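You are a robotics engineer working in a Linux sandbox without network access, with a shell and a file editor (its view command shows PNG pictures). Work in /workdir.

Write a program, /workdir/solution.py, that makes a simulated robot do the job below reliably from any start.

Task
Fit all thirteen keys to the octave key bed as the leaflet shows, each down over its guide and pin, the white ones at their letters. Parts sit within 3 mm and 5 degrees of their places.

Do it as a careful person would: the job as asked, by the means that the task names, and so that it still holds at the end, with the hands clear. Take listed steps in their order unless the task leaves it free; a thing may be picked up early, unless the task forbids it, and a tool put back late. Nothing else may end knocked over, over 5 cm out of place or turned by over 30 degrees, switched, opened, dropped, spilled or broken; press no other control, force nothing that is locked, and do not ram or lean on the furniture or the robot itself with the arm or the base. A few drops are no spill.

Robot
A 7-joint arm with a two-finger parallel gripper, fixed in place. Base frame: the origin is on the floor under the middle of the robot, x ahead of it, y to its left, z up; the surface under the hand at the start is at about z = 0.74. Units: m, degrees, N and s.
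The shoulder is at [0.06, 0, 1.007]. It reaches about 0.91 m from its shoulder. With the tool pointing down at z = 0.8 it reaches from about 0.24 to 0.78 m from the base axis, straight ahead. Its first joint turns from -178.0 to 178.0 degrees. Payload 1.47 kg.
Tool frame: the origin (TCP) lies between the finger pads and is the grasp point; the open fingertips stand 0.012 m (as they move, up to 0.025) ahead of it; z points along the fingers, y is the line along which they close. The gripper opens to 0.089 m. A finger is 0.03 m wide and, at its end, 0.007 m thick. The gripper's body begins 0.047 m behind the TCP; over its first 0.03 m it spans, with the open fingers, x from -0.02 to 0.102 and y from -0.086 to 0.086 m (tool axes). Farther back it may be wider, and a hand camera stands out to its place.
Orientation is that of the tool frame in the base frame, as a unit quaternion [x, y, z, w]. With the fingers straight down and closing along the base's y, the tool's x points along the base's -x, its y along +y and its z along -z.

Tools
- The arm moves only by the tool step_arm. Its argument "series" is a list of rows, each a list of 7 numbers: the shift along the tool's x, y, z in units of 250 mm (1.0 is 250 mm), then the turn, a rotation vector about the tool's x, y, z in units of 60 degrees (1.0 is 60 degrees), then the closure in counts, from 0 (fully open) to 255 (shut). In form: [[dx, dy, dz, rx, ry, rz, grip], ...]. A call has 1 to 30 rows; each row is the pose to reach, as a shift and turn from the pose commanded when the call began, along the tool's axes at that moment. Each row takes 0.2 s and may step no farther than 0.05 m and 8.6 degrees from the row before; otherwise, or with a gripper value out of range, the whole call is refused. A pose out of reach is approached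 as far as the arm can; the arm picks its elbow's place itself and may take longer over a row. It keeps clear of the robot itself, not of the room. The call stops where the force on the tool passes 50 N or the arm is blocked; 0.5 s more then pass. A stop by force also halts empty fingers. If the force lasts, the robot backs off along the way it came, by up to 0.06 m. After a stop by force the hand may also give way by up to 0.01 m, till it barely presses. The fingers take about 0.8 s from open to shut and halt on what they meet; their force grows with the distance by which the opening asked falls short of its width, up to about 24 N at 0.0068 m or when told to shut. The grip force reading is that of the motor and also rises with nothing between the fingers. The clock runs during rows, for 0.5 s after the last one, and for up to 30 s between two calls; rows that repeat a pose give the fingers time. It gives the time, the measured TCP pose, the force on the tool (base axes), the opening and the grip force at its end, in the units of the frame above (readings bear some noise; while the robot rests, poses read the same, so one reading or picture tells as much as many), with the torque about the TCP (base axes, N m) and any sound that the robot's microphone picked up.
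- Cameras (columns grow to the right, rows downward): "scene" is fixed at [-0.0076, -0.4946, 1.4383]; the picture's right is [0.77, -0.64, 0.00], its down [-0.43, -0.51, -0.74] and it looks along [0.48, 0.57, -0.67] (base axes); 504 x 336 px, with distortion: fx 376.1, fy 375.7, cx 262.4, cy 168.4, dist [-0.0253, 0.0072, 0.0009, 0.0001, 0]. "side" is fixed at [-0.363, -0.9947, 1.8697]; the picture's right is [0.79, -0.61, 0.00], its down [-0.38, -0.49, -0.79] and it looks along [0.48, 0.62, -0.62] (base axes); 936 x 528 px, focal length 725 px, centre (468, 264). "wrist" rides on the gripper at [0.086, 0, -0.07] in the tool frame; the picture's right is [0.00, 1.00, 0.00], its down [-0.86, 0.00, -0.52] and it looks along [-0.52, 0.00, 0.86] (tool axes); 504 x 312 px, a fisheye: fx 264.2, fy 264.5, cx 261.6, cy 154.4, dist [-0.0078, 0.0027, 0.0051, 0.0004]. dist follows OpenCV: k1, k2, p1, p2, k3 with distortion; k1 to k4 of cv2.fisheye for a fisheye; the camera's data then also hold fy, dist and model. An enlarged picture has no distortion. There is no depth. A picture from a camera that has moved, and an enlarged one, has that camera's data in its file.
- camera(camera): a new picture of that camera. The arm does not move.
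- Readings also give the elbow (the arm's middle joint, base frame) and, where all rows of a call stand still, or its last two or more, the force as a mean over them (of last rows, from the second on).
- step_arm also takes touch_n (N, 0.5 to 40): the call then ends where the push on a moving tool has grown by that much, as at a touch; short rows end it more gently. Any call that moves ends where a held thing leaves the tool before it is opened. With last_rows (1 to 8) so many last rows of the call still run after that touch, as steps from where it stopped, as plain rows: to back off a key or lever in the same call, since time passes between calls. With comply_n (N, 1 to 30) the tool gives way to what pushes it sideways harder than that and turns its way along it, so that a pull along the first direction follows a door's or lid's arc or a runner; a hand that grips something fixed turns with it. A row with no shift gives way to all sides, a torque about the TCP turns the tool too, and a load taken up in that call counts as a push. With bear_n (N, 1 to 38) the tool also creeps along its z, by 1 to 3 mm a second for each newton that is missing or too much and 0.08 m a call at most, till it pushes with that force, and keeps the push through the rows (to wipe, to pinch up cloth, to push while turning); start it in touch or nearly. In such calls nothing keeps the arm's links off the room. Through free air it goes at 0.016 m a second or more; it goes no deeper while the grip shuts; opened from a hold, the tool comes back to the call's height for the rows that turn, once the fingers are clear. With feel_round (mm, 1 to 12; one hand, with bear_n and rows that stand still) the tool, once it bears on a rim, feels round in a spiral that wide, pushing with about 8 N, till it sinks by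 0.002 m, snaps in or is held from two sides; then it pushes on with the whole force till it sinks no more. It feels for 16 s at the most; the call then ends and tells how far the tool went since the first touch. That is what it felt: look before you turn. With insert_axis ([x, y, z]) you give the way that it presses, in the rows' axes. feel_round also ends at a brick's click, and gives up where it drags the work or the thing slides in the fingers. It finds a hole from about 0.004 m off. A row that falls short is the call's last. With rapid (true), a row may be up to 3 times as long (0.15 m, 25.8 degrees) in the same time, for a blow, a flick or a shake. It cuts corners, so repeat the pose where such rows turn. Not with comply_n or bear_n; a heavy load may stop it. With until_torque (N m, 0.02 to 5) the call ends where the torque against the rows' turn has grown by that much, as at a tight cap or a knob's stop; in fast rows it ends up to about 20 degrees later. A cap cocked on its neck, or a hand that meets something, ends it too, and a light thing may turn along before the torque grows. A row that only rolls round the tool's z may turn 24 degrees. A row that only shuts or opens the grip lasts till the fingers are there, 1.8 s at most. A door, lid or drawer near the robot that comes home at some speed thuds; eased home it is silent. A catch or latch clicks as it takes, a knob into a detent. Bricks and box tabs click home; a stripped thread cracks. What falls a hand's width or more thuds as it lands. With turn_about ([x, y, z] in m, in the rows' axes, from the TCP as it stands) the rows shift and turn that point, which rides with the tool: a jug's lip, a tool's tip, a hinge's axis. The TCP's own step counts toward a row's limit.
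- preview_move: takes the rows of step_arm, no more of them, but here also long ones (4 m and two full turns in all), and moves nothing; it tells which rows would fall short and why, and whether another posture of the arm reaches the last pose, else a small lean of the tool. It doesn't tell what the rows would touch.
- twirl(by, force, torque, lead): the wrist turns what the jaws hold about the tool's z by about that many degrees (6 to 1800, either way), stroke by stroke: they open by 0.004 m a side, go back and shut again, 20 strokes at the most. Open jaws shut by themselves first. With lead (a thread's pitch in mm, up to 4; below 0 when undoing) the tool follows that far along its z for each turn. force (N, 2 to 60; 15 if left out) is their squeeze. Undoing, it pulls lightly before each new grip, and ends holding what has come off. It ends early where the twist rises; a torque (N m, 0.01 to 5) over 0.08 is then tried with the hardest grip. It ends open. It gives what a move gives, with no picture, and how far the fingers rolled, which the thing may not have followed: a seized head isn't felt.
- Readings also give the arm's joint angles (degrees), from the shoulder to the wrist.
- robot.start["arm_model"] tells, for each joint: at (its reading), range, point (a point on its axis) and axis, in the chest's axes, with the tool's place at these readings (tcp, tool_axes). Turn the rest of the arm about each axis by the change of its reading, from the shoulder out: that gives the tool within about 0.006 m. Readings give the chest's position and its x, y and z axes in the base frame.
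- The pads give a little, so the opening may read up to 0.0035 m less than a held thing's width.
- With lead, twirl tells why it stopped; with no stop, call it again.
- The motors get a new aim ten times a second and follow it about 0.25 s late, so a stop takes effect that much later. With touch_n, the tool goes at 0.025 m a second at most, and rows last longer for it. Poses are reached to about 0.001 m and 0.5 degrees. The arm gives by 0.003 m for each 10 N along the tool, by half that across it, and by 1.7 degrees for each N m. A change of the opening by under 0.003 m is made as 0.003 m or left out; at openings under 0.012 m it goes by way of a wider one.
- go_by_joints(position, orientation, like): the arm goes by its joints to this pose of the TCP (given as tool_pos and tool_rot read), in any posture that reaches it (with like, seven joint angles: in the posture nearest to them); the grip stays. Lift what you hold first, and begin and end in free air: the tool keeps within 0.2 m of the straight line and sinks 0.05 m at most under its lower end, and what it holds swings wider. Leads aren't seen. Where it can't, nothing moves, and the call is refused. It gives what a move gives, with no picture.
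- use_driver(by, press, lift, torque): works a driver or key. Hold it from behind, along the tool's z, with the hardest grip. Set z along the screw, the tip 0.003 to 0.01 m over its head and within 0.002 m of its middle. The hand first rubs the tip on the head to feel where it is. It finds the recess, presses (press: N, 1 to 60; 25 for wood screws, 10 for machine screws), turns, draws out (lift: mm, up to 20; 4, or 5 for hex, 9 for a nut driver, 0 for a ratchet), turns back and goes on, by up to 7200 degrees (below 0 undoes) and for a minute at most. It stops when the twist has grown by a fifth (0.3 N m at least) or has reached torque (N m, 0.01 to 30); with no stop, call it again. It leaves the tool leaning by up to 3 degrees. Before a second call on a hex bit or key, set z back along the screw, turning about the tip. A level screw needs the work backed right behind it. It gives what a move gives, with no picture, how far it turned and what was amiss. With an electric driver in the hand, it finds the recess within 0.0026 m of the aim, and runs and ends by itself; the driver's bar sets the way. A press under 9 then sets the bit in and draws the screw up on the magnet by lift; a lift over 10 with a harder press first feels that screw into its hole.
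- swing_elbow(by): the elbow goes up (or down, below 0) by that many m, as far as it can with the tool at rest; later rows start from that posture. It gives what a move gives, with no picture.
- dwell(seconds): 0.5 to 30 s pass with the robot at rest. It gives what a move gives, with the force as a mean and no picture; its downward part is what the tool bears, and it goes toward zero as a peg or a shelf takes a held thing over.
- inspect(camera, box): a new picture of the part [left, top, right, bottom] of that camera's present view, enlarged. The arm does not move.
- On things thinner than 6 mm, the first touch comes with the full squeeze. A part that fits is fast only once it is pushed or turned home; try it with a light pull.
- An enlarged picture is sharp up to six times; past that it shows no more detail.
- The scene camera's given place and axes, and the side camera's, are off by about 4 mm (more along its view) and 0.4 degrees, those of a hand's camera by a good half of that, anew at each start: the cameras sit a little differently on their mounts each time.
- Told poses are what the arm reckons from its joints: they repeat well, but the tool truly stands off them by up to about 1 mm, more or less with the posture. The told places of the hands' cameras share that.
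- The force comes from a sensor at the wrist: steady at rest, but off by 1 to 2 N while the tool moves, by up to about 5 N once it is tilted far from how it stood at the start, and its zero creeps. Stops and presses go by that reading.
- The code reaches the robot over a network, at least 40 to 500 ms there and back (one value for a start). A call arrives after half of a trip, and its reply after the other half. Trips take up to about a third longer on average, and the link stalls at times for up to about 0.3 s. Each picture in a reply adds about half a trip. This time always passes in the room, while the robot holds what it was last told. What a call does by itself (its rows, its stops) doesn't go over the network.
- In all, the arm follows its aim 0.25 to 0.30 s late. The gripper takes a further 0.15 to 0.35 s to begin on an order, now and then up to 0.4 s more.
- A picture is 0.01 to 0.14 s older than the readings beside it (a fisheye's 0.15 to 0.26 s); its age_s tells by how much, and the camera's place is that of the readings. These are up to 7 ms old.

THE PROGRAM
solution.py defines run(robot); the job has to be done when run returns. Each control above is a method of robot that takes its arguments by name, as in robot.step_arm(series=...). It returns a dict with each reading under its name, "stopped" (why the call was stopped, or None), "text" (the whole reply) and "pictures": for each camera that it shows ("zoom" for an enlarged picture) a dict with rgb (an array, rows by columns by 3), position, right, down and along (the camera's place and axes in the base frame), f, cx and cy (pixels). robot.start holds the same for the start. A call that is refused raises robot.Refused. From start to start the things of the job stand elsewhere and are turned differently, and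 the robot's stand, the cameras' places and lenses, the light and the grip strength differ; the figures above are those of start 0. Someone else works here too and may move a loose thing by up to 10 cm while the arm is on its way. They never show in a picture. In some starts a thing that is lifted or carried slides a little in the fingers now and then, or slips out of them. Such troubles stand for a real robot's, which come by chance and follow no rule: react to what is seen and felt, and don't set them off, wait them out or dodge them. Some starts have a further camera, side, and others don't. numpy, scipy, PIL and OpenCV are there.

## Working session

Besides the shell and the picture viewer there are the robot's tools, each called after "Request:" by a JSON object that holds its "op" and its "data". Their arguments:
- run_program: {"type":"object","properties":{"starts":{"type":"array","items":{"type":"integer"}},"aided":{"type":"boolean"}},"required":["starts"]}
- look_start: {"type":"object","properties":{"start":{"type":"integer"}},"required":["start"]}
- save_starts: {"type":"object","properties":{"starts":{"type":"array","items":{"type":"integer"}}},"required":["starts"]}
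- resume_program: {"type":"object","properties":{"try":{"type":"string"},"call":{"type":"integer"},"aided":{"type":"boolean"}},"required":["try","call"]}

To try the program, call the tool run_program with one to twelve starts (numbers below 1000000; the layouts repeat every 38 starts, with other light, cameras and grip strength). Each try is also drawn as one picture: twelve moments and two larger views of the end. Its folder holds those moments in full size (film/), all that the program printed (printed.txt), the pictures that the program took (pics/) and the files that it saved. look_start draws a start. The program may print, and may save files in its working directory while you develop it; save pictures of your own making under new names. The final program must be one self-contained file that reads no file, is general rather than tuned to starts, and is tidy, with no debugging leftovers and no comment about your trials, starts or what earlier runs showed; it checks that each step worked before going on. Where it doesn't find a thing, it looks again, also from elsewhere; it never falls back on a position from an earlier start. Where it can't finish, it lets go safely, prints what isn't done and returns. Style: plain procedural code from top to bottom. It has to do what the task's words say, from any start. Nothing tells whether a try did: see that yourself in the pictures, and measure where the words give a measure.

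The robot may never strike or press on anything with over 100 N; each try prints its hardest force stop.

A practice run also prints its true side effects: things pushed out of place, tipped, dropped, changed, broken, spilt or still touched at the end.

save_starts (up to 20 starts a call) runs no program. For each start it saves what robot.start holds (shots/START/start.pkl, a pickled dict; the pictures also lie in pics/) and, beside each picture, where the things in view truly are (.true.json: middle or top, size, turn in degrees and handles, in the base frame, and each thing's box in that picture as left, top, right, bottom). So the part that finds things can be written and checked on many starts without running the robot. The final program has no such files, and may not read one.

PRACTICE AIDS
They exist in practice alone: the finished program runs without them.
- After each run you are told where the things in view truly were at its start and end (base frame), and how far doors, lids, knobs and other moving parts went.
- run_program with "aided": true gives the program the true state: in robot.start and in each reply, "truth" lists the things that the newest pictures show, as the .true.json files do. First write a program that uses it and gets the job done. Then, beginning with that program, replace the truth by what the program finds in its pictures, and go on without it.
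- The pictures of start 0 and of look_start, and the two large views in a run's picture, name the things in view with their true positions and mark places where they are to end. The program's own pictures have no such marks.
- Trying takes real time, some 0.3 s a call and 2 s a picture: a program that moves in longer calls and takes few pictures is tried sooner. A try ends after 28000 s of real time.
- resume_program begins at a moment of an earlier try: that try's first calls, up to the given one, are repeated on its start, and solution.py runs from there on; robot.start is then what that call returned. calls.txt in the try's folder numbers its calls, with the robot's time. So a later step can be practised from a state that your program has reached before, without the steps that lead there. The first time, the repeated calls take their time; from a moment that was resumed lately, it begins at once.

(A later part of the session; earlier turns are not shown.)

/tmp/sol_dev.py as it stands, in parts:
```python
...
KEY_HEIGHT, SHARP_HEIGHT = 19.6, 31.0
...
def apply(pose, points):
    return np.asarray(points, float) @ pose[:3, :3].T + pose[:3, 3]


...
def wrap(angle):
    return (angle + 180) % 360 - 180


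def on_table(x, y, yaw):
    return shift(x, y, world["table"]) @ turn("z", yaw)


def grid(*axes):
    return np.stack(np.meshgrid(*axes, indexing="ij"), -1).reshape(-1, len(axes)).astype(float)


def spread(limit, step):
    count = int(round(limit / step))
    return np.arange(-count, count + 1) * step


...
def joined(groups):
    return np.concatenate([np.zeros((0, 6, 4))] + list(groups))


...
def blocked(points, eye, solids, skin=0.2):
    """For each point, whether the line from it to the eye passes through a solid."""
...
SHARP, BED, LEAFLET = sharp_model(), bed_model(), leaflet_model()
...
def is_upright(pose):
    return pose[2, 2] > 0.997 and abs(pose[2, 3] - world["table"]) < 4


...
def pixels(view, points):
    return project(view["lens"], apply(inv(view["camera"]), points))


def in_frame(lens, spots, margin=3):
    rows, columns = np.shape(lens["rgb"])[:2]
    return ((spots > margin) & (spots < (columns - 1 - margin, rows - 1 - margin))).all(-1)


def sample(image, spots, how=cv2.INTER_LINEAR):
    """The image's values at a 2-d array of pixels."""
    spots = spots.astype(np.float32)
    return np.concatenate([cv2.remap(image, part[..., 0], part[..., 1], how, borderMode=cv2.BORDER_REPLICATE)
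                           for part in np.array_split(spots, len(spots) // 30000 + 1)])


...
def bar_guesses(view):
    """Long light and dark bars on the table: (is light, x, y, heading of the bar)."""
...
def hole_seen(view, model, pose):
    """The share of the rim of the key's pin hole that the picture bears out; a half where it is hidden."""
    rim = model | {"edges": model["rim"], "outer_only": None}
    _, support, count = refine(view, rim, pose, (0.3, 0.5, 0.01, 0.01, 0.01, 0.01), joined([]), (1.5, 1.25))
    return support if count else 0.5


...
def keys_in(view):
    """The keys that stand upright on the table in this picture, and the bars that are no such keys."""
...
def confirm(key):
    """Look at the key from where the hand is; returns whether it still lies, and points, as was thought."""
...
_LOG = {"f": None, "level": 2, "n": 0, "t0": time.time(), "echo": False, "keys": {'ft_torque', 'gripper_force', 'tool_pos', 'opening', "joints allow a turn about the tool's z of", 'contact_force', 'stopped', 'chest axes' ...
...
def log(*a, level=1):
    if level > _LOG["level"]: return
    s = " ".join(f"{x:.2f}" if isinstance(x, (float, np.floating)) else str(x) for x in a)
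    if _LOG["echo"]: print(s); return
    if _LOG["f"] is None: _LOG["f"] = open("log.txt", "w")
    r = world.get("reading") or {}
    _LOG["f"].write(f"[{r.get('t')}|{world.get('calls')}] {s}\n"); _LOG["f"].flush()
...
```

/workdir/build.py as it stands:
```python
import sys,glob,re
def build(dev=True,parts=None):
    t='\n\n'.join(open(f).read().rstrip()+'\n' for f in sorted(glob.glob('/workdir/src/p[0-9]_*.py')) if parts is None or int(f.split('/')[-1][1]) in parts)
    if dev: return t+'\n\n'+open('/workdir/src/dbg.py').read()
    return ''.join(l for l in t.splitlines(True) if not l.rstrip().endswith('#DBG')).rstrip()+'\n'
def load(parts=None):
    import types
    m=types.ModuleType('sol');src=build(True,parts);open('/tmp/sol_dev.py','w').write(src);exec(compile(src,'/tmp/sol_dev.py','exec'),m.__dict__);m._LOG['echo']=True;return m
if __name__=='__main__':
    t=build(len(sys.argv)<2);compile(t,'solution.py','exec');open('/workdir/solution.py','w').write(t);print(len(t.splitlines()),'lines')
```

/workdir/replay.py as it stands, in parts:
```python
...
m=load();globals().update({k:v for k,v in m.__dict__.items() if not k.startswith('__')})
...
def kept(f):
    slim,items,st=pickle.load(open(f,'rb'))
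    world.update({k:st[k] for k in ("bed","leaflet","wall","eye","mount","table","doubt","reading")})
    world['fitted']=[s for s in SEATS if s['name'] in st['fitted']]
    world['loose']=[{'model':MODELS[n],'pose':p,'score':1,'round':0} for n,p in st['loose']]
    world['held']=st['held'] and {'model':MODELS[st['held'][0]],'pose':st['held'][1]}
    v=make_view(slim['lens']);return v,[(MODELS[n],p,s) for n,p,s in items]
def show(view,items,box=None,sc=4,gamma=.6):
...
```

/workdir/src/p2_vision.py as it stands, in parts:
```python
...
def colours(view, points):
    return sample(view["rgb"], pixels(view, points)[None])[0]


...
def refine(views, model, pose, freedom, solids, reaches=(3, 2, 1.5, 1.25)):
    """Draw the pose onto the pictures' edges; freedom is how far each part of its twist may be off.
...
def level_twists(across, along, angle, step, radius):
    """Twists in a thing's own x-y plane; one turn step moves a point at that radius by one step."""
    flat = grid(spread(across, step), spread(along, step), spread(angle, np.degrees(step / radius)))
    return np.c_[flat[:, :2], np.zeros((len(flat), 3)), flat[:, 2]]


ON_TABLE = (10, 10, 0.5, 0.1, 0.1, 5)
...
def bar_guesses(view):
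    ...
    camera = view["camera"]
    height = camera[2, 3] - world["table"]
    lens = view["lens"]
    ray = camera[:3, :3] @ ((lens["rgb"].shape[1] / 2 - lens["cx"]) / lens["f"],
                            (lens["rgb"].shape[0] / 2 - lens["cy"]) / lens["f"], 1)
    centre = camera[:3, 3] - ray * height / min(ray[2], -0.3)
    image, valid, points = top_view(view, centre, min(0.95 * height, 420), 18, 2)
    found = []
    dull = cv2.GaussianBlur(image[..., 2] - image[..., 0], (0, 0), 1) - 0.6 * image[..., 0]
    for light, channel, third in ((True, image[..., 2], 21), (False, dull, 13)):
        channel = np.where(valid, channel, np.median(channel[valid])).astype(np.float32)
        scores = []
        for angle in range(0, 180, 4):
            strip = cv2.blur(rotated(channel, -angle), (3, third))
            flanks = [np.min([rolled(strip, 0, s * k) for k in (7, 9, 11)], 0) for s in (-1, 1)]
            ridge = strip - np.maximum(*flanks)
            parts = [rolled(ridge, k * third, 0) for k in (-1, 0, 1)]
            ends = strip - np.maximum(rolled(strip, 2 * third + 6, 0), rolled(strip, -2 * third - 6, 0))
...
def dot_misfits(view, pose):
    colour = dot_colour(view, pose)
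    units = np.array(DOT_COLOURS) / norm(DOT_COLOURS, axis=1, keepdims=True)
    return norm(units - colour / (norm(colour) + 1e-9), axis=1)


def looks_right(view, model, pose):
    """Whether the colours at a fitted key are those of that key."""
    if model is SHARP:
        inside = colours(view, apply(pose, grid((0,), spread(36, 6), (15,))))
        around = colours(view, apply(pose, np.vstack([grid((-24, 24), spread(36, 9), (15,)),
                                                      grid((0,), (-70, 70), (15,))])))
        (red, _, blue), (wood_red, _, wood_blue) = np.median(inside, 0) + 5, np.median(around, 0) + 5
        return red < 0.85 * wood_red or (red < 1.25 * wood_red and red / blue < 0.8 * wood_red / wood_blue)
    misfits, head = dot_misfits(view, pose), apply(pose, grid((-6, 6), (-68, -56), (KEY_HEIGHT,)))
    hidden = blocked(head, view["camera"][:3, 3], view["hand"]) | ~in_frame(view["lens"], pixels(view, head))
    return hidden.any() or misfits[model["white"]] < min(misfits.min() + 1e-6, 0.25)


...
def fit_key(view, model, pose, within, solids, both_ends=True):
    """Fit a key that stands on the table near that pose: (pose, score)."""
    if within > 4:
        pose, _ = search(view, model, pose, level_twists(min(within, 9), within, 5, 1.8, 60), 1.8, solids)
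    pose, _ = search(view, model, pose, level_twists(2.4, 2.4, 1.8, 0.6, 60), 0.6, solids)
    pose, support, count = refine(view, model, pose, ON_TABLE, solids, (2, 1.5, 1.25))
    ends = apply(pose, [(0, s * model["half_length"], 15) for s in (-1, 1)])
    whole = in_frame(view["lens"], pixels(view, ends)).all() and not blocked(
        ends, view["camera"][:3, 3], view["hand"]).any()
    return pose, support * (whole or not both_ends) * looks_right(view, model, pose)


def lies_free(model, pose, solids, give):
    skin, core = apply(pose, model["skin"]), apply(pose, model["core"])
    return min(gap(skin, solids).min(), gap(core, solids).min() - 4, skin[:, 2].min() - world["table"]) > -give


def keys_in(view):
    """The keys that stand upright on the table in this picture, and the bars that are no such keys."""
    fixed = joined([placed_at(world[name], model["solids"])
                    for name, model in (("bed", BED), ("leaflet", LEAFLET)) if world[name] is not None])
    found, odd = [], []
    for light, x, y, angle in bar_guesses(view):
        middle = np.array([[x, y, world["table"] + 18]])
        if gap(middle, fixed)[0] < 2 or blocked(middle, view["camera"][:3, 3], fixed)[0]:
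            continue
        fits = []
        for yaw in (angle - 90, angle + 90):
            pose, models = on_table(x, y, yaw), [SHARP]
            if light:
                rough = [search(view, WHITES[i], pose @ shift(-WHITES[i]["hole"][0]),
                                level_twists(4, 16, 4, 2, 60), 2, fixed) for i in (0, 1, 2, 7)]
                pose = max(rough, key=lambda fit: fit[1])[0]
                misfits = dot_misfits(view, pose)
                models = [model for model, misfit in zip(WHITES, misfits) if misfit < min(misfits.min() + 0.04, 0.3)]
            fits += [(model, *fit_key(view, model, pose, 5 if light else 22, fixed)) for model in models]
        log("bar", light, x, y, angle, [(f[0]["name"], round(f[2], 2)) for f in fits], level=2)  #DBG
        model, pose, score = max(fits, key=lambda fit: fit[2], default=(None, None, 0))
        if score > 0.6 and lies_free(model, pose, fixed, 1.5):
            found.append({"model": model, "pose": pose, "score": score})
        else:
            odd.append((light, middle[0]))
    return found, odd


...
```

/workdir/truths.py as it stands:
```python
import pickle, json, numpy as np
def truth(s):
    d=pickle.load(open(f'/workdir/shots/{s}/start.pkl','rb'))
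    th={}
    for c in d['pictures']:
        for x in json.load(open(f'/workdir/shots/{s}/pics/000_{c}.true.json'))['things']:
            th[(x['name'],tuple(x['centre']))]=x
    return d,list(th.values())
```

```bash
cd /workdir && cat src/p6_place.py src/p7_run.py; cat src/dbg.py; cat /tmp/kd.py
```

```text
# ---------------------------------------------------------------- fitting a key to the bed

HOVER_Z = FELT_Z + SHARP_HEIGHT + 7
PIN_SEARCH = np.vstack([ring(0, 0, 0, 0.9, 6), ring(0, 0, 0, 1.7, 10)])[:, :2]


def over_seat(job):
    """The tool's pose for the key's underside at the job's height, with its head and tail set aside."""
    model, (across, along) = job["seat"]["model"], job["tail"]
    angle = np.degrees((job["head"] - across) / (model["hole"][1] - model["pocket"][1]))
    aside = (shift(across, along, job["height"] - FELT_Z) @ shift(*model["hole"]) @ turn("z", angle)
             @ shift(*-model["hole"]))
    return job["bed"] @ job["seat"]["pose"] @ aside @ inv(world["held"]["pose"])


def hole_and_pocket(job, tool):
    """How far the held key's pin hole and guide pocket stand beside their places, and their heights."""
    model = job["seat"]["model"]
    points = np.array([model["hole"], model["pocket"]])
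    return apply(inv(job["bed"] @ job["seat"]["pose"]) @ tool @ world["held"]["pose"], points) - points + (0, 0, FELT_Z)


def wrench(job):
    """Force and torque on the tool in the bed's axes, less what they were in free air."""
    axes, reading = job["bed"][:3, :3].T, world["reading"]
    return np.r_[axes @ reading.get("mean force", reading["contact_force"]), axes @ reading["ft_torque"]] - job["zero"]


def move_key(job, touch=None, **changes):
    """Bring the key gently to a new height or offset; returns whether it got there without a touch."""
    job.update(changes)
    arrived = straight(over_seat(job), 2.5, 3, **({"touch_n": touch} if touch else {}))
    log("   key", job["height"], np.array(job["tail"], float), job["head"], "is", hole_and_pocket(job, tool_now()).ravel(), "W", wrench(job), "" if arrived else "TOUCH")  #DBG
    return arrived


def look_at_seat(job):
    """One picture for both the key in the hand and the bed under it; returns the two fits' scores."""
    view = look_at_hand()
    key_seen = look_in_hand(view, things())
    hole = hole_seen(view, job["seat"]["model"], view["tool"] @ world["held"]["pose"])
    log("hole", hole)  #DBG
    solids = joined([view["held"], things(BED)])
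    bed, _ = search(view, BED, job["bed"], level_twists(2, 2, 0, 0.4, 110), 0.4, solids)
    bed, bed_seen, count = refine(view, BED, bed, (1.5, 1.5, 0.3, 0.05, 0.05, 0.15), solids, (3, 2, 1.5, 1.25))
    log("bed from here", bed_seen, count, untwist(inv(world["bed"]) @ bed), "aim", untwist(inv(world["aim"]) @ view["tool"]))  #DBG
    keep("seat", view, [(world["held"]["model"], view["tool"] @ world["held"]["pose"], things()), (BED, bed, solids)])  #DBG
    if count > 45 and bed_seen > 0.5:
        job["bed"] = bed
    job["seen"] = hole_and_pocket(job, view["tool"])
    world["aim"] = between(world["aim"], view["tool"], 0.6)
    return key_seen > 0.55 and hole > 0.4, bed_seen > 0.5 or count <= 45


def release_height(job):
    """How low the key's underside can go before the opened fingers would meet its neighbours."""
    points, solids = hand_points(opening_now() + 4), things()
    points = points[points[:, 2] > 14]
    for height in np.arange(FELT_Z + 0.7, GUIDE_Z, 0.5):
        if gap(apply(over_seat(job | {"height": height}), points), solids).min() > 1.0:
            return height
    return GUIDE_Z


def line_up(job, height):
    """Come down to a height over the pin, and nudge the key until it stands as it should."""
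    move_key(job, 3, height=height)
    for _ in range(3):
        hole, pocket = hole_and_pocket(job, tool_now())
        if max(norm(hole[:2] - job["tail"]), abs(pocket[0] - job["head"])) < 0.75:
            return
        world["aim"] = between(world["aim"], tool_now(), 0.4)
        move_key(job)


def rests_on_top(job):
    """Whether the key is borne up by more than friction at its sides explains."""
    force = wrench(job)[:3]
    return force[2] - 0.5 * norm(force[:2]) > 0.45


def tail_bears(job):
    """Whether it is the tail that rests on something, rather than the head."""
    _, push, _, torque, _, _ = wrench(job)
    return torque - 0.037 * push > (-0.04 if job["height"] > PIN_Z - 4.5 else 0.09)


def feel_round(job, tails, heads):
    """While the key rests on the tip of its pin or on an edge, try the next offset; returns whether it came free."""
    push = wrench(job)[:2]
    while rests_on_top(job):
        if not (tails and heads):
            return False
        if tail_bears(job):
            tails.sort(key=lambda tail: 3 * norm(tail) + norm(tail - job["tail"]) - np.clip(push @ tail, -1, 1))
            move_key(job, tail=tails.pop(0))
        else:
            move_key(job, head=heads.pop(0))
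    job["tail"] = job["tail"] + np.clip(0.2 * wrench(job)[:2], -0.6, 0.6)
    return True


def lower_key(job):
    """Lower the key step by step over its pin, past its neighbour and over its guide; returns whether it went in."""
    beside = job["seat"]["model"]["white"] not in (None, 0)
    job.update(tail=np.zeros(2), head=0.8 * beside)
    line_up(job, PIN_Z + 5.5)
    job["zero"] = job["zero"] + wrench(job)
    tails, heads = list(PIN_SEARCH), [1.5, 2.2, 0.0] * beside + [0.8, -0.8, 1.5, -1.5]
    for height in np.arange(PIN_Z + 2.6, GUIDE_Z - 3, -2.2):
        if beside and height < GUIDE_Z + 2.5 < job["height"]:
            job["head"], heads = -0.1, [-0.8, 0.7, -1.5, 1.4]
        move_key(job, height=height)
        if not feel_round(job, tails, heads):
            return False
    move_key(job, 4, height=release_height(job))
    look_at_seat(job)
    log("before letting go", job["seen"].ravel())  #DBG
    return job["seen"][0, 2] < PIN_Z - 7 and job["seen"][1, 2] < GUIDE_Z - 2


def hover(job, height):
    """Hold the key at a height over its seat, and see that it sits well in the fingers and the bed is there."""
    job.update(height=height)
    straight(over_seat(job), 10, 2)
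    key_seen, bed_seen = look_at_seat(job)
    if not key_seen or not grip_suits_bed():
        raise Trouble("the key sits badly in the fingers")
    if not bed_seen:
        world["bed_lost"] = True
        raise Trouble("the bed is not where it was")


def seat_key(seat):
    """Put the held key into its seat and let go of it."""
    job = {"seat": seat, "bed": world["bed"], "height": CARRY_Z, "head": 0.0, "tail": np.zeros(2), "zero": np.zeros(6)}
    travel(over_seat(job))
    hover(job, CARRY_Z)
    for _ in range(3):
        hover(job, HOVER_Z)
        if lower_key(job):
            break
    else:
        rise(CARRY_Z - job["height"])
        raise Trouble("the key does not go into its seat")
    world["held"] = None
    move_fingers(opening_now() + 4.5)
    rise(55)
    world["fitted"].append(seat)


def lift_of(views, seat, pitch):
    """How far the key is seen to stand over its seat at its higher end, or None where it is not seen there."""
    model, pose, solids = seat["model"], world["bed"] @ seat["pose"], things(seat)
    fits = [refine(views, model, pose, (0.8, 0.8, 0.3, 0.05, 0.3, 0.7), solids)]
    fits += [refine(views, model, pose @ shift(z=lift), (0.8, 0.8, 3, pitch, 1, 0.7), solids, (5, 4, 3, 2, 1.5, 1.25))
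             for lift in (0, 7)]
    fitted, support, _ = fits[int(np.argmax([fit[1] - 0.07 * rank for rank, fit in enumerate(fits)]))]
    log("seated", seat["name"], [round(fit[1], 2) for fit in fits], untwist(inv(pose) @ fitted))  #DBG
    return apply(inv(pose) @ fitted, [model["hole"], model["pocket"]])[:, 2].max() if support > 0.55 else None


def press_down(seat):
    """Press a key that has stuck on its way down with the shut fingers."""
    model = seat["model"]
    pose = world["bed"] @ seat["pose"] @ grip_pose(model, 0 if model is SHARP else -48, 0)[0]
    log("NOTE press", seat["name"])  #DBG
    set_opening(0)
    travel(shift(z=40) @ pose)
    straight(shift(z=-2) @ pose, 8, touch_n=8)
    rise(55)


def unseat(seat):
    world["fitted"] = [other for other in world["fitted"] if other is not seat]
    world["lost"] = {"model": seat["model"], "pose": world["bed"] @ seat["pose"], "fell": True}
    raise Trouble(f"the key {seat['name']} is not down in its seat")


def check_seat(seat):
    """See that the key under the hand is down in its seat."""
    model = seat["model"]
    for pressed in (False, True):
        view = close_look(apply(world["bed"] @ seat["pose"], model["corners"] * (2.5, 1.15, 1)))
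        keep("seated", view, [(model, world["bed"] @ seat["pose"], things(seat))])  #DBG
        lift = lift_of(view, seat, 0.05)
        if lift is not None and lift < 3 + pressed:
            return
        if lift is None or pressed:
            unseat(seat)
        press_down(seat)


def check_all():
    """Look at the whole row from two sides, and see that every key is down in its seat."""
    set_opening(FULL_OPENING)
    views = []
    for roll in (24, -24):
        if look_from(world["bed"][:3, 3] + (0, 0, 30), 290, 0, 20, roll):
            view = close_look(apply(world["bed"], BED["corners"]))
            bed, support = fit_bed(view, world["bed"], 5)
            log("bed at the end", support, untwist(inv(world["bed"]) @ bed))  #DBG
            if support < 0.5:
                world["bed_lost"] = True
                raise Trouble("the bed is not where it was")
            view["camera"] = world["bed"] @ inv(bed) @ view["camera"]
            keep("final", view, [(seat["model"], world["bed"] @ seat["pose"], things(seat)) for seat in SEATS])  #DBG
            views.append(view)
    for seat in SEATS:
        lift = lift_of(views, seat, 2)
        if lift is None:
            unseat(seat)
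        if lift > 2.5:
            press_down(seat)
            check_seat(seat)


# ---------------------------------------------------------------- the job

def next_key(model):
    """The loose key of this kind that is easiest to take; one that has fallen over comes first."""
    keys = [key for key in world["loose"] if key["model"] is model]
    if not keys:
        world["lost"] = {"model": model, "pose": world["bed"]}
        raise Trouble("the key was not found")
    return min(keys, key=lambda key: (plan_grip(key, 30) or (40,))[0] - 10 * key["score"] + 99 * is_upright(key["pose"]))


def next_step():
    """Do what is due next; returns whether the job is done."""
    waiting = [seat for seat in SEATS if not is_fitted(seat)]
    if world["bed_lost"]:
        refind_bed()
    elif world["held"]:
        lay_down()
    elif world["lost"]:
        lost, world["lost"] = world["lost"], None
        look_for(lost)
    elif not waiting:
        check_all()
        return True
    else:
        log("=====", waiting[0]["name"])  #DBG
        key = next_key(waiting[0]["model"])
        push = None if plan_grip(key, 30 if world["missed"] else 999) else plan_push(key)
        if push:
            push_free(key, *push)
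            return False
        take(key)
        if grip_suits_bed():
            seat_key(waiting[0])
            check_seat(waiting[0])
    return False


def fit_keys():
    """Go on step by step, for as long as keys keep going in."""
    most, steps, reason = 0, 0, "the key did not come to lie so that it could be fitted"
    while steps < 45:
        try:
            if next_step():
                return
        except Trouble as trouble:
            log("TROUBLE", trouble)  #DBG
            reason, steps = trouble, steps + 1
        most, steps = max(most, len(world["fitted"])), 0 if len(world["fitted"]) > most else steps + 1
    raise Trouble(reason)


def let_go():
    """Set down what is still held and lift the hand clear."""
    for _ in range(3):
        try:
            if world["held"]:
                lay_down()
            rise(40)
            return
        except Trouble as trouble:
            print("while letting go:", trouble)


def run(robot):
    start = robot.start
    world.update(robot=robot, reading=start, arm=start["arm_model"], lens=start["pictures"]["wrist"], closure=0,
                 eye=np.eye(4), mounts=[], doubt=5.0, table=740.0, headroom=275.0, bed=None, bed_lost=False,
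                 leaflet=None, wall=None, loose=[], fitted=[], held=None, lost=None, missed=False,
                 ground=[], odd=[], avoid=[], round=0)
    world["aim"] = tool_now()
    hand_view(world["lens"])
    try:
        rise(max(0.0, 1120 - tool_now()[2, 3]))
        locate_bed()
        locate_leaflet_and_wall()
        calibrate()
        survey(at_least=4)
        fit_keys()
    except Trouble as trouble:
        print("Stopped:", trouble)
        print("Not fitted:", ", ".join(seat["name"] for seat in SEATS if not is_fitted(seat)) or "none, but not checked")
        let_go()
import os, pickle, time
_LOG = {"f": None, "level": 2, "n": 0, "t0": time.time(), "echo": False, "keys": {'ft_torque', 'gripper_force', 'tool_pos', 'opening', "joints allow a turn about the tool's z of", 'contact_force', 'stopped', 'chest axes', 'text', 'elbow', 'pictures', 't', 'joint angles', 'tool_rot', 'chest position', 'mean force', 'truth'} | {f"stopped in row {i}" for i in range(31)}}
np.set_printoptions(precision=2, suppress=True, linewidth=200, legacy="1.25")
def log(*a, level=1):
    if level > _LOG["level"]: return
    s = " ".join(f"{x:.2f}" if isinstance(x, (float, np.floating)) else str(x) for x in a)
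    if _LOG["echo"]: print(s); return
    if _LOG["f"] is None: _LOG["f"] = open("log.txt", "w")
    r = world.get("reading") or {}
    _LOG["f"].write(f"[{r.get('t')}|{world.get('calls')}] {s}\n"); _LOG["f"].flush()
def overlay(view, items, sc=1.5):
    im = cv2.resize(np.uint8(255*(view["rgb"][:, :, ::-1]/255)**.8), None, fx=sc, fy=sc, interpolation=cv2.INTER_CUBIC)
    for model, pose, solids in items:
        _, spots, normal, mo = seen_edges(view, model, pose, solids)
        if not len(spots): continue
        u = max(1, .38 * pixels_per_mm(mo)); off, w = nearest_edges(view, spots, normal, 1.25 * u); off /= u
        for p, ok in zip((spots + .5) * sc - .5, (abs(off) < .75) & (w > .15)):
            cv2.circle(im, (int(p[0] * 16), int(p[1] * 16)), 14, (0, 255, 0) if ok else (255, 0, 255), -1, cv2.LINE_AA, 4)
    return im
def keep(name, view, items=()):
    _LOG["n"] += 1
    os.makedirs("dbg", exist_ok=True)
    base = f"dbg/{_LOG['n']:03d}_{name.replace(' ', '_')}"
    cv2.imwrite(base + ".jpg", overlay(view, items))
    slim = {k: v for k, v in view.items() if k not in ("rgb", "log", "smooth", "slopes")}
    state = {k: world.get(k) for k in ("bed", "leaflet", "wall", "eye", "mount", "table", "doubt")}
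    state["ground"] = world["ground"]
    state["fitted"] = [s["name"] for s in world["fitted"]]
    state["loose"] = [(k["model"]["name"], k["pose"]) for k in world["loose"]]
    state["held"] = world["held"] and (world["held"]["model"]["name"], world["held"]["pose"])
    state["reading"] = {k: v for k, v in world["reading"].items() if k != "pictures"}
    pickle.dump((slim, [(m.get("name", "bed"), p, s) for m, p, s in items], state), open(base + ".pkl", "wb"))
    log("kept", base)

def restore(path):
    _, _, st = pickle.load(open(path, "rb"))
    models = {x["name"]: x for x in WHITES + [SHARP]}
    world.update({k: st[k] for k in ("bed", "leaflet", "wall", "eye", "mount", "table", "doubt")})
    world["mounts"] = [untwist(st["mount"])] * 30
    world["fitted"] = [s for s in SEATS if s["name"] in st["fitted"]]
    world["loose"] = [{"model": models[n], "pose": p, "score": .9, "round": 0} for n, p in st["loose"]]
    world["ground"] = st.get("ground") or [k["pose"][:2, 3] for k in world["loose"]]
    world["round"] = 1
import sys,time
from replay import *
from truths import truth
from multiprocessing import Pool
m._LOG['level']=0
NAMES={'low c note key':'low C','d note key':'D','e note key':'E','f note key':'F','g note key':'G','a note key':'A','b note key':'B','high c note key':'high C','sharp key':'sharp'}
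def job(f):
    s=int(f.split('start')[1].split('/')[0])
    T=[(NAMES[x['name']],np.array(x['centre'])*1000,x['yaw']) for x in truth(s)[1] if x['name'] in NAMES]
    v,_=kept(f);t=time.time()
    found,odd=keys_in(v);t=time.time()-t
    res=[];used=set()
    fixed=joined([placed_at(world[n],mm['solids']) for n,mm in (('bed',BED),('leaflet',LEAFLET)) if world[n] is not None])
    for n,c,yaw in T:
        pose=on_table(*c[:2],yaw);pts=apply(pose,MODELS[n]['corners'])
        vis=in_frame(v['lens'],pixels(v,pts),8).all() and not blocked(pts+(0,0,2),v['camera'][:3,3],joined([v['hand'],fixed])).any()
        hit=[i for i,k in enumerate(found) if k['model']['name']==n and norm(k['pose'][:2,3]-c[:2])<10]
        used|=set(hit)
        if vis or hit: res.append((n,'hit' if hit else 'miss',c[:2],max([found[i]['score'] for i in hit],default=0),hit and abs(wrap(heading(found[hit[0]]['pose'][:,0])-yaw))>10))
    for i,k in enumerate(found):
        if i not in used: res.append((k['model']['name'],'false',k['pose'][:2,3],k['score'],0))
    return f,res,t,len(odd)
fs=[]
for r in sorted(glob.glob('runs/02[134]_start*')):
    if int(r.split('start')[1])>37: continue
    al=sorted(glob.glob(r+'/dbg/*.pkl'));first=min(i for i,f in enumerate(al) if 'confirm' in f)
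    fs+=[f for f in al[:first] if 'keys' in f]
with Pool(2) as p: R=p.map(job,fs)
from collections import Counter
C=Counter();
for f,res,t,no in R:
    for n,k,c,sc,rev in res:
        C[(n=='sharp',k)]+=1;C[(n=='sharp','rev')]+=bool(rev)
        if k!='hit' and (k=='false' or os.environ.get("V")): print(f[9:-9],n,k,np.round(c),round(sc,2))
print(len(fs),sorted(C.items()),'time',np.mean([r[2] for r in R]),'odd',np.mean([r[3] for r in R]))
print('sharp scores',np.percentile([x[3] for r in R for x in r[1] if x[0]=='sharp' and x[1]=='hit'],[1,5,25,50,75]))
```

```bash
cd /workdir && cat replay.py && cat > /tmp/lr.py <<'EOF'
import sys,time
from replay import *
m._LOG['level']=0
def contrasts(view,pose):
    parts=[grid((0,),spread(36,6),(25,))]+[grid((x,),spread(36,9),(15,)) for x in (-24,24)]+[grid((-4,0,4),(y,),(15,)) for y in (-70,70)]
    out=[]
    for p in parts:
        pts=apply(pose,p)
        c=np.median(sample(view['log'],pixels(view,pts)[None])[0],0)
        hid=(~in_frame(view['lens'],pixels(view,pts))|blocked(pts,view['camera'][:3,3],view['hand'])).mean()>0.5
        out.append((c[2]-1.6*c[0],hid))
    return [9 if h else out[0][0]-d for d,h in out[1:]],out[0][1]
R=[]
for f in sorted(glob.glob('runs/02[134]_start*/dbg/*confirm.pkl')):
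    v,items=kept(f)
    if items[0][0] is not SHARP or not is_upright(items[0][1]): continue
    c,h=contrasts(v,items[0][1])
    R.append(sorted(c)[1])
    if sorted(c)[1]<0.4: print(f,np.round(c,2),h)
print(len(R),np.percentile(R,[0,1,5,25,50]))
EOF
OMP_NUM_THREADS=1 python3 - < /tmp/lr.py
```

```text
"""Load kept views of a run: views(run) -> list of (name, view, items, state); sets world."""
import sys,glob,os,json,pickle; sys.path.insert(0,'/workdir')
from build import load
m=load();globals().update({k:v for k,v in m.__dict__.items() if not k.startswith('__')})
MODELS={x['name']:x for x in WHITES+[SHARP]};MODELS['bed']=BED
def kept(f):
    slim,items,st=pickle.load(open(f,'rb'))
    world.update({k:st[k] for k in ("bed","leaflet","wall","eye","mount","table","doubt","reading")})
    world['fitted']=[s for s in SEATS if s['name'] in st['fitted']]
    world['loose']=[{'model':MODELS[n],'pose':p,'score':1,'round':0} for n,p in st['loose']]
    world['held']=st['held'] and {'model':MODELS[st['held'][0]],'pose':st['held'][1]}
    v=make_view(slim['lens']);return v,[(MODELS[n],p,s) for n,p,s in items]
def show(view,items,box=None,sc=4,gamma=.6):
    im=np.uint8(255*(view['rgb'][:,:,::-1]/255)**gamma)
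    x0,y0,x1,y1=box or (0,0,im.shape[1],im.shape[0])
    im=cv2.resize(im[y0:y1,x0:x1],None,fx=sc,fy=sc,interpolation=cv2.INTER_CUBIC)
    for (model,pose,solids),c in zip(items,[(0,255,0),(255,0,255),(0,255,255)]*9):
        _,sp,_,_=seen_edges(view,model,pose,solids)
        for p in (sp-(x0,y0)+.5)*sc-.5: cv2.circle(im,(int(p[0]*16),int(p[1]*16)),20,c,-1,cv2.LINE_AA,4)
    return im
178 [0.6  0.69 0.79 0.88 0.94]
```

```bash
cd /workdir && python3 - <<'EOF'
import re
p='src/p2_vision.py';s=open(p).read()
old=s[s.index("def looks_right"):s.index("    misfits, head = dot_misfits")]
new='''def hidden_in(view, points):
    return blocked(points, view["camera"][:3, 3], view["hand"]) | ~in_frame(view["lens"], pixels(view, points))


def dullness(colour):
    """High for black, even where it shines, and low for wood, even in a shadow; from the log of a colour."""
    return colour[..., 2] - 1.6 * colour[..., 0]


def looks_right(view, model, pose):
    """Whether the colours at a fitted key are those of that key."""
    if model is SHARP:
        strips = [grid((0,), spread(36, 6), (25,))] + [grid((x,), spread(36, 9), (15,)) for x in (-24, 24)]
        strips = [apply(pose, strip) for strip in strips + [grid((-4, 0, 4), (y,), (15,)) for y in (-70, 70)]]
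        key, *around = [dullness(np.log(np.median(colours(view, strip), 0) + 15)) for strip in strips]
        return sum(key - side > 0.3 or hidden_in(view, strip).any() for side, strip in zip(around, strips[1:])) > 2
'''
s=s.replace(old,new)
s=s.replace('''    misfits, head = dot_misfits(view, pose), apply(pose, grid((-6, 6), (-68, -56), (KEY_HEIGHT,)))
    hidden = blocked(head, view["camera"][:3, 3], view["hand"]) | ~in_frame(view["lens"], pixels(view, head))
    return hidden.any() or misfits[model["white"]] < min(misfits.min() + 1e-6, 0.25)
''','''    misfits, head = dot_misfits(view, pose), apply(pose, grid((-6, 6), (-68, -56), (KEY_HEIGHT,)))
    return hidden_in(view, head).any() or misfits[model["white"]] < min(misfits.min() + 1e-6, 0.25)
''')
s=s.replace('''    ends = apply(pose, [(0, s * model["half_length"], 15) for s in (-1, 1)])
    whole = in_frame(view["lens"], pixels(view, ends)).all() and not blocked(
        ends, view["camera"][:3, 3], view["hand"]).any()
''','''    whole = not hidden_in(view, apply(pose, [(0, s * model["half_length"], 15) for s in (-1, 1)])).any()
''')
s=s.replace('''    dull = cv2.GaussianBlur(image[..., 2] - image[..., 0], (0, 0), 1) - 0.6 * image[..., 0]
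''','''    dull = cv2.GaussianBlur(dullness(image), (0, 0), 1)
''')
s=s.replace("level_twists(4, 16, 4, 2, 60)","level_twists(4, 26, 4, 2, 60)")
s=s.replace("if score > 0.6 and lies_free(model, pose, fixed, 1.5):","if score > (0.6 if light else 0.5) and lies_free(model, pose, fixed, 1.5):")
open(p,'w').write(s)
EOF
V=1 OMP_NUM_THREADS=1 python3 - < /tmp/kd.py
```

```text
start12/dbg/015 sharp false [305. 272.] 0.51
start16/dbg/014 sharp false [528. 259.] 0.61
start10/dbg/014 sharp miss [361. 246.] 0
start15/dbg/012 sharp false [ 602. -223.] 0.55
start18/dbg/014 D miss [348. 157.] 0
start25/dbg/014 sharp false [128. 234.] 0.55
start26/dbg/012 sharp miss [ 503. -304.] 0
start26/dbg/015 sharp false [523. 248.] 0.51
start32/dbg/011 sharp false [ 360. -325.] 0.51
start33/dbg/013 G miss [580. 111.] 0
start34/dbg/011 F miss [468. 177.] 0
start36/dbg/013 G miss [362. 611.] 0
208 [((False, 'hit'), 379), ((False, 'miss'), 4), ((False, 'rev'), 0), ((True, 'false'), 6), ((True, 'hit'), 275), ((True, 'miss'), 2), ((True, 'rev'), 1)] time 0.9912817420867773 odd 12.028846153846153
sharp scores [0.57 0.62 0.71 0.78 0.85]
```

```bash
cd /workdir && cat > /tmp/fs.py <<'EOF'
from replay import *
m._LOG['level']=0
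L=[(12,15,(305,272)),(16,14,(528,259)),(15,12,(602,-223)),(25,14,(128,234)),(26,15,(523,248)),(32,11,(360,-325))]
ims=[]
for s,n,c in L:
    f=[x for x in sorted(glob.glob(f'runs/02[134]_start{s}/dbg/{n:03d}_keys.pkl'))][-1]
    v,_=kept(f);found,odd=keys_in(v)
    k=min(found,key=lambda k:norm(k['pose'][:2,3]-c))
    p=pixels(v,k['pose'][:3,3]).astype(int)
    H,W=v['rgb'].shape[:2]
    x0=int(np.clip(p[0]-100,0,W-200));y0=int(np.clip(p[1]-100,0,H-200))
    ims.append(show(v,[(SHARP,k['pose'],joined([]))],(x0,y0,x0+200,y0+200),2))
    print(f,k['score'],hole_seen(v,SHARP,k['pose']))
cv2.imwrite('/workdir/tmp/fs.png',np.vstack([np.hstack(ims[:3]),np.hstack(ims[3:])]))
EOF
OMP_NUM_THREADS=1 python3 - < /tmp/fs.py
```

```text
runs/021_start12/dbg/015_keys.pkl 0.5098039215686274 0.35
runs/021_start16/dbg/014_keys.pkl 0.6111111111111112 0.025
runs/023_start15/dbg/012_keys.pkl 0.5520833333333334 0.15
runs/024_start25/dbg/014_keys.pkl 0.5454545454545454 0.725
runs/024_start26/dbg/015_keys.pkl 0.5145631067961165 0.5
runs/024_start32/dbg/011_keys.pkl 0.5068493150684932 0.5
```

View /workdir/tmp/fs.png

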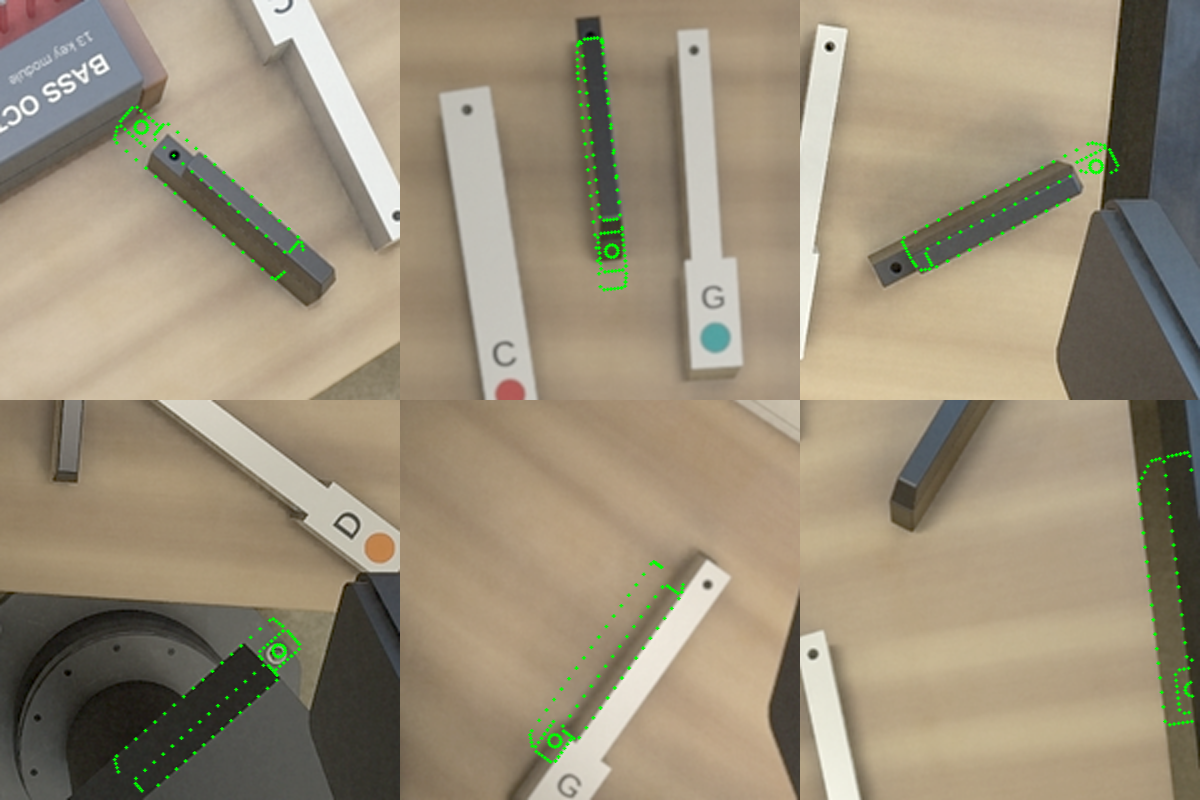

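```bash
cd /workdir && cat > /tmp/lr2.py <<'EOF'
import sys,time
from replay import *
from truths import truth
from multiprocessing import Pool
m._LOG['level']=0
def contrasts(view,pose):
    strips = [grid((0,), spread(36, 6), (25,))] + [grid((x,), spread(36, 9), (15,)) for x in (-24, 24)]
    strips = [apply(pose, strip) for strip in strips + [grid((-4, 0, 4), (y,), (15,)) for y in (-70, 70)]]
    key, *around = [dullness(np.log(np.median(colours(view, strip), 0) + 15)) for strip in strips]
    return [9 if hidden_in(view,st).any() else key-s for s,st in zip(around,strips[1:])]
def job(f):
    s=int(f.split('start')[1].split('/')[0])
    T=[(np.array(x['centre'])*1000,x['yaw']) for x in truth(s)[1] if x['name']=='sharp key']
    v,_=kept(f)
    found,odd=keys_in(v);G=[g for g in bar_guesses(v) if not g[0]]
    out=[]
    for k in found:
        if k['model'] is not SHARP: continue
        d=min(norm(k['pose'][:2,3]-c[:2]) for c,_ in T)
        out.append((f,d,k['score'],contrasts(v,k['pose'])))
    offs=[]
    for c,yaw in T:
        for g in G:
            l=apply(inv(on_table(*c[:2],yaw)),(g[1],g[2],0))
            if abs(l[0])<12 and abs(l[1])<50 and not hidden_in(v,apply(on_table(*c[:2],yaw),SHARP['corners'])).any(): offs.append((l[0],l[1],wrap(2*(g[3]-yaw-90))/2))
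    return out,offs
fs=[]
for r in sorted(glob.glob('runs/02[134]_start*')):
    if int(r.split('start')[1])>37: continue
    al=sorted(glob.glob(r+'/dbg/*.pkl'));first=min(i for i,f in enumerate(al) if 'confirm' in f)
    fs+=[f for f in al[:first] if 'keys' in f]
with Pool(2) as p: R=p.map(job,fs)
A=[x for r in R for x in r[0]]
tr=np.array([sorted(x[3]) for x in A if x[1]<10])
print(np.percentile(tr,[0,1,2,5,25,50],axis=0))
print('long sides min',np.percentile([min(x[3][:2]) for x in A if x[1]<10],[0,1,2,5,25,50]))
print('ends min',np.percentile([min(x[3][2:]) for x in A if x[1]<10],[0,1,2,5,25,50]))
for x in A:
    if x[1]>=10: print(x[0],round(x[1]),round(x[2],2),np.round(x[3],2))
O=np.array([o for r in R for o in r[1]]);print(np.percentile(abs(O),[50,75,90,95,99,100],axis=0))
EOF
OMP_NUM_THREADS=1 python3 - < /tmp/lr2.py
```

```text
[[-0.2   0.34  0.41  0.45]
 [-0.18  0.36  0.42  0.49]
 [-0.06  0.38  0.48  0.53]
 [ 0.26  0.45  0.53  0.58]
 [ 0.48  0.59  0.68  0.74]
 [ 0.67  0.79  0.87  0.96]]
long sides min [-0.02  0.26  0.28  0.33  0.54  0.72]
ends min [-0.2  -0.18 -0.06  0.34  0.61  0.79]
runs/021_start12/dbg/015_keys.pkl 20 0.51 [0.85 0.92 0.51 0.03]
runs/021_start16/dbg/014_keys.pkl 14 0.61 [1.02 1.11 1.2  1.21]
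runs/023_start15/dbg/012_keys.pkl 18 0.55 [ 0.93  9.    0.91 -0.1 ]
runs/024_start25/dbg/014_keys.pkl 165 0.55 [0.28 9.   9.   9.  ]
runs/024_start26/dbg/015_keys.pkl 119 0.51 [ 0.31  0.43  0.43 -0.04]
runs/024_start32/dbg/011_keys.pkl 117 0.51 [9.   1.07 0.28 9.  ]
[[ 1.27  4.25  2.  ]
 [ 2.42 17.57  4.  ]
 [ 3.44 33.92 10.1 ]
 [ 4.09 40.14 15.1 ]
 [ 7.99 46.39 26.67]
 [ 9.57 48.88 34.  ]]
```

```bash
cd /workdir && python3 - <<'EOF'
p='src/p2_vision.py';s=open(p).read()
old=s[s.index("        strips = [grid((0,), spread(36, 6), (25,))]"):s.index("    misfits, head = dot_misfits")]
new='''        strips = [grid((0,), spread(36, 6), (25,))] + [grid((x,), spread(36, 9), (15,)) for x in (-24, 24)]
        strips = [apply(pose, strip) for strip in strips + [grid((-4, 0, 4), (y,), (15,)) for y in (-70, 70)]]
        key, *around = [dullness(np.log(np.median(colours(view, strip), 0) + 15)) for strip in strips]
        darker = [key - side > 0.32 for side, strip in zip(around, strips[1:]) if hidden_in(view, strip).mean() < 0.4]
        return sum(darker) >= max(2, len(darker) - 1)
'''
s=s.replace(old,new)
open(p,'w').write(s)
EOF
cat > /tmp/lr.py <<'EOF'
from replay import *
m._LOG['level']=0
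n=0
for f in sorted(glob.glob('runs/0[12][0-9]_start*/dbg/*confirm.pkl')):
    try: v,items=kept(f)
    except Exception as e: continue
    if items[0][0] is not SHARP or not is_upright(items[0][1]): continue
    n+=1
    if not looks_right(v,SHARP,items[0][1]): print(f, refine(v,SHARP,items[0][1],ON_TABLE,joined([]))[1:])
print(n)
EOF
OMP_NUM_THREADS=1 python3 - < /tmp/lr.py; V=1 OMP_NUM_THREADS=1 python3 - < /tmp/kd.py
```

```text
runs/023_start14/dbg/039_confirm.pkl (0.8292682926829268, 82)
241
start12/dbg/015 sharp false [305. 272.] 0.51
start16/dbg/014 sharp false [528. 259.] 0.61
start10/dbg/014 sharp miss [361. 246.] 0
start15/dbg/012 sharp false [ 602. -223.] 0.55
start18/dbg/014 D miss [348. 157.] 0
start25/dbg/014 sharp false [128. 234.] 0.55
start26/dbg/012 sharp miss [ 503. -304.] 0
start33/dbg/013 G miss [580. 111.] 0
start34/dbg/011 F miss [468. 177.] 0
start36/dbg/013 G miss [362. 611.] 0
208 [((False, 'hit'), 379), ((False, 'miss'), 4), ((False, 'rev'), 0), ((True, 'false'), 4), ((True, 'hit'), 275), ((True, 'miss'), 2), ((True, 'rev'), 1)] time 1.0268610750253384 odd 12.038461538461538
sharp scores [0.57 0.62 0.71 0.78 0.85]
```

```bash
cd /workdir && cat > /tmp/x.py <<'EOF'
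from replay import *
v,items=kept('runs/023_start14/dbg/039_confirm.pkl')
pose=items[0][1]
strips = [grid((0,), spread(36, 6), (25,))] + [grid((x,), spread(36, 9), (15,)) for x in (-24, 24)]
strips = [apply(pose, strip) for strip in strips + [grid((-4, 0, 4), (y,), (15,)) for y in (-70, 70)]]
print([(np.median(colours(v,s),0),hidden_in(v,s).mean(), (~in_frame(v['lens'],pixels(v,s))).mean()) for s in strips])
cv2.imwrite('tmp/fs.png',show(v,items,None,1))
EOF
python3 - < /tmp/x.py
```

```text
[(array([48.96, 49.18, 49.47], dtype=float32), 0.0, 0.0), (array([96.2 , 79.2 , 61.03], dtype=float32), 0.5555555555555556, 0.0), (array([37.83, 44.22, 54.15], dtype=float32), 0.5555555555555556, 0.0), (array([104.91,  87.81,  62.91], dtype=float32), 1.0, 1.0), (array([128.75, 105.75,  76.  ], dtype=float32), 0.0, 0.0)]
```

View /workdir/tmp/fs.png

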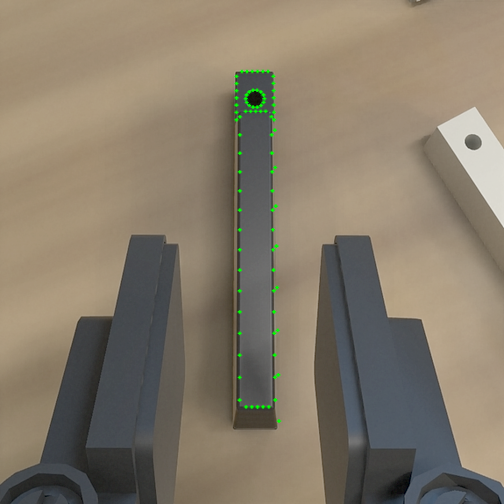

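```bash
cd /workdir && python3 - <<'EOF'
p='src/p2_vision.py';s=open(p).read()
old=s[s.index("        strips = [grid((0,), spread(36, 6), (25,))]"):s.index("    misfits, head = dot_misfits")]
new='''        strips = [grid((x,), spread(48, 8), (15,)) for x in (-24, 24)] + [grid((-4, 0, 4), (y,), (15,)) for y in (-70, 70)]
        strips = [strip[~hidden_in(view, strip)] for strip in (apply(pose, strip) for strip in strips)]
        strips = [apply(pose, grid((0,), spread(36, 6), (25,)))] + [strip for strip in strips if len(strip) > 2]
        key, *around = [dullness(np.log(np.median(colours(view, strip), 0) + 15)) for strip in strips]
        return sum(key - side > 0.32 for side in around) >= max(2, len(around) - 1)
'''
s=s.replace(old,new)
open(p,'w').write(s)
EOF
OMP_NUM_THREADS=1 python3 - < /tmp/lr.py; V=1 OMP_NUM_THREADS=1 python3 - < /tmp/kd.py
```

```text
241
start12/dbg/015 sharp false [305. 272.] 0.51
start16/dbg/014 sharp false [528. 259.] 0.61
start10/dbg/014 sharp miss [361. 246.] 0
start15/dbg/012 sharp false [ 602. -223.] 0.55
start18/dbg/014 D miss [348. 157.] 0
start26/dbg/012 sharp miss [ 503. -304.] 0
start26/dbg/015 sharp false [523. 248.] 0.51
start33/dbg/013 G miss [580. 111.] 0
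start34/dbg/011 F miss [468. 177.] 0
start36/dbg/013 G miss [362. 611.] 0
208 [((False, 'hit'), 379), ((False, 'miss'), 4), ((False, 'rev'), 0), ((True, 'false'), 4), ((True, 'hit'), 275), ((True, 'miss'), 2), ((True, 'rev'), 1)] time 1.0092715643919432 odd 12.04326923076923
sharp scores [0.57 0.62 0.71 0.78 0.85]
```

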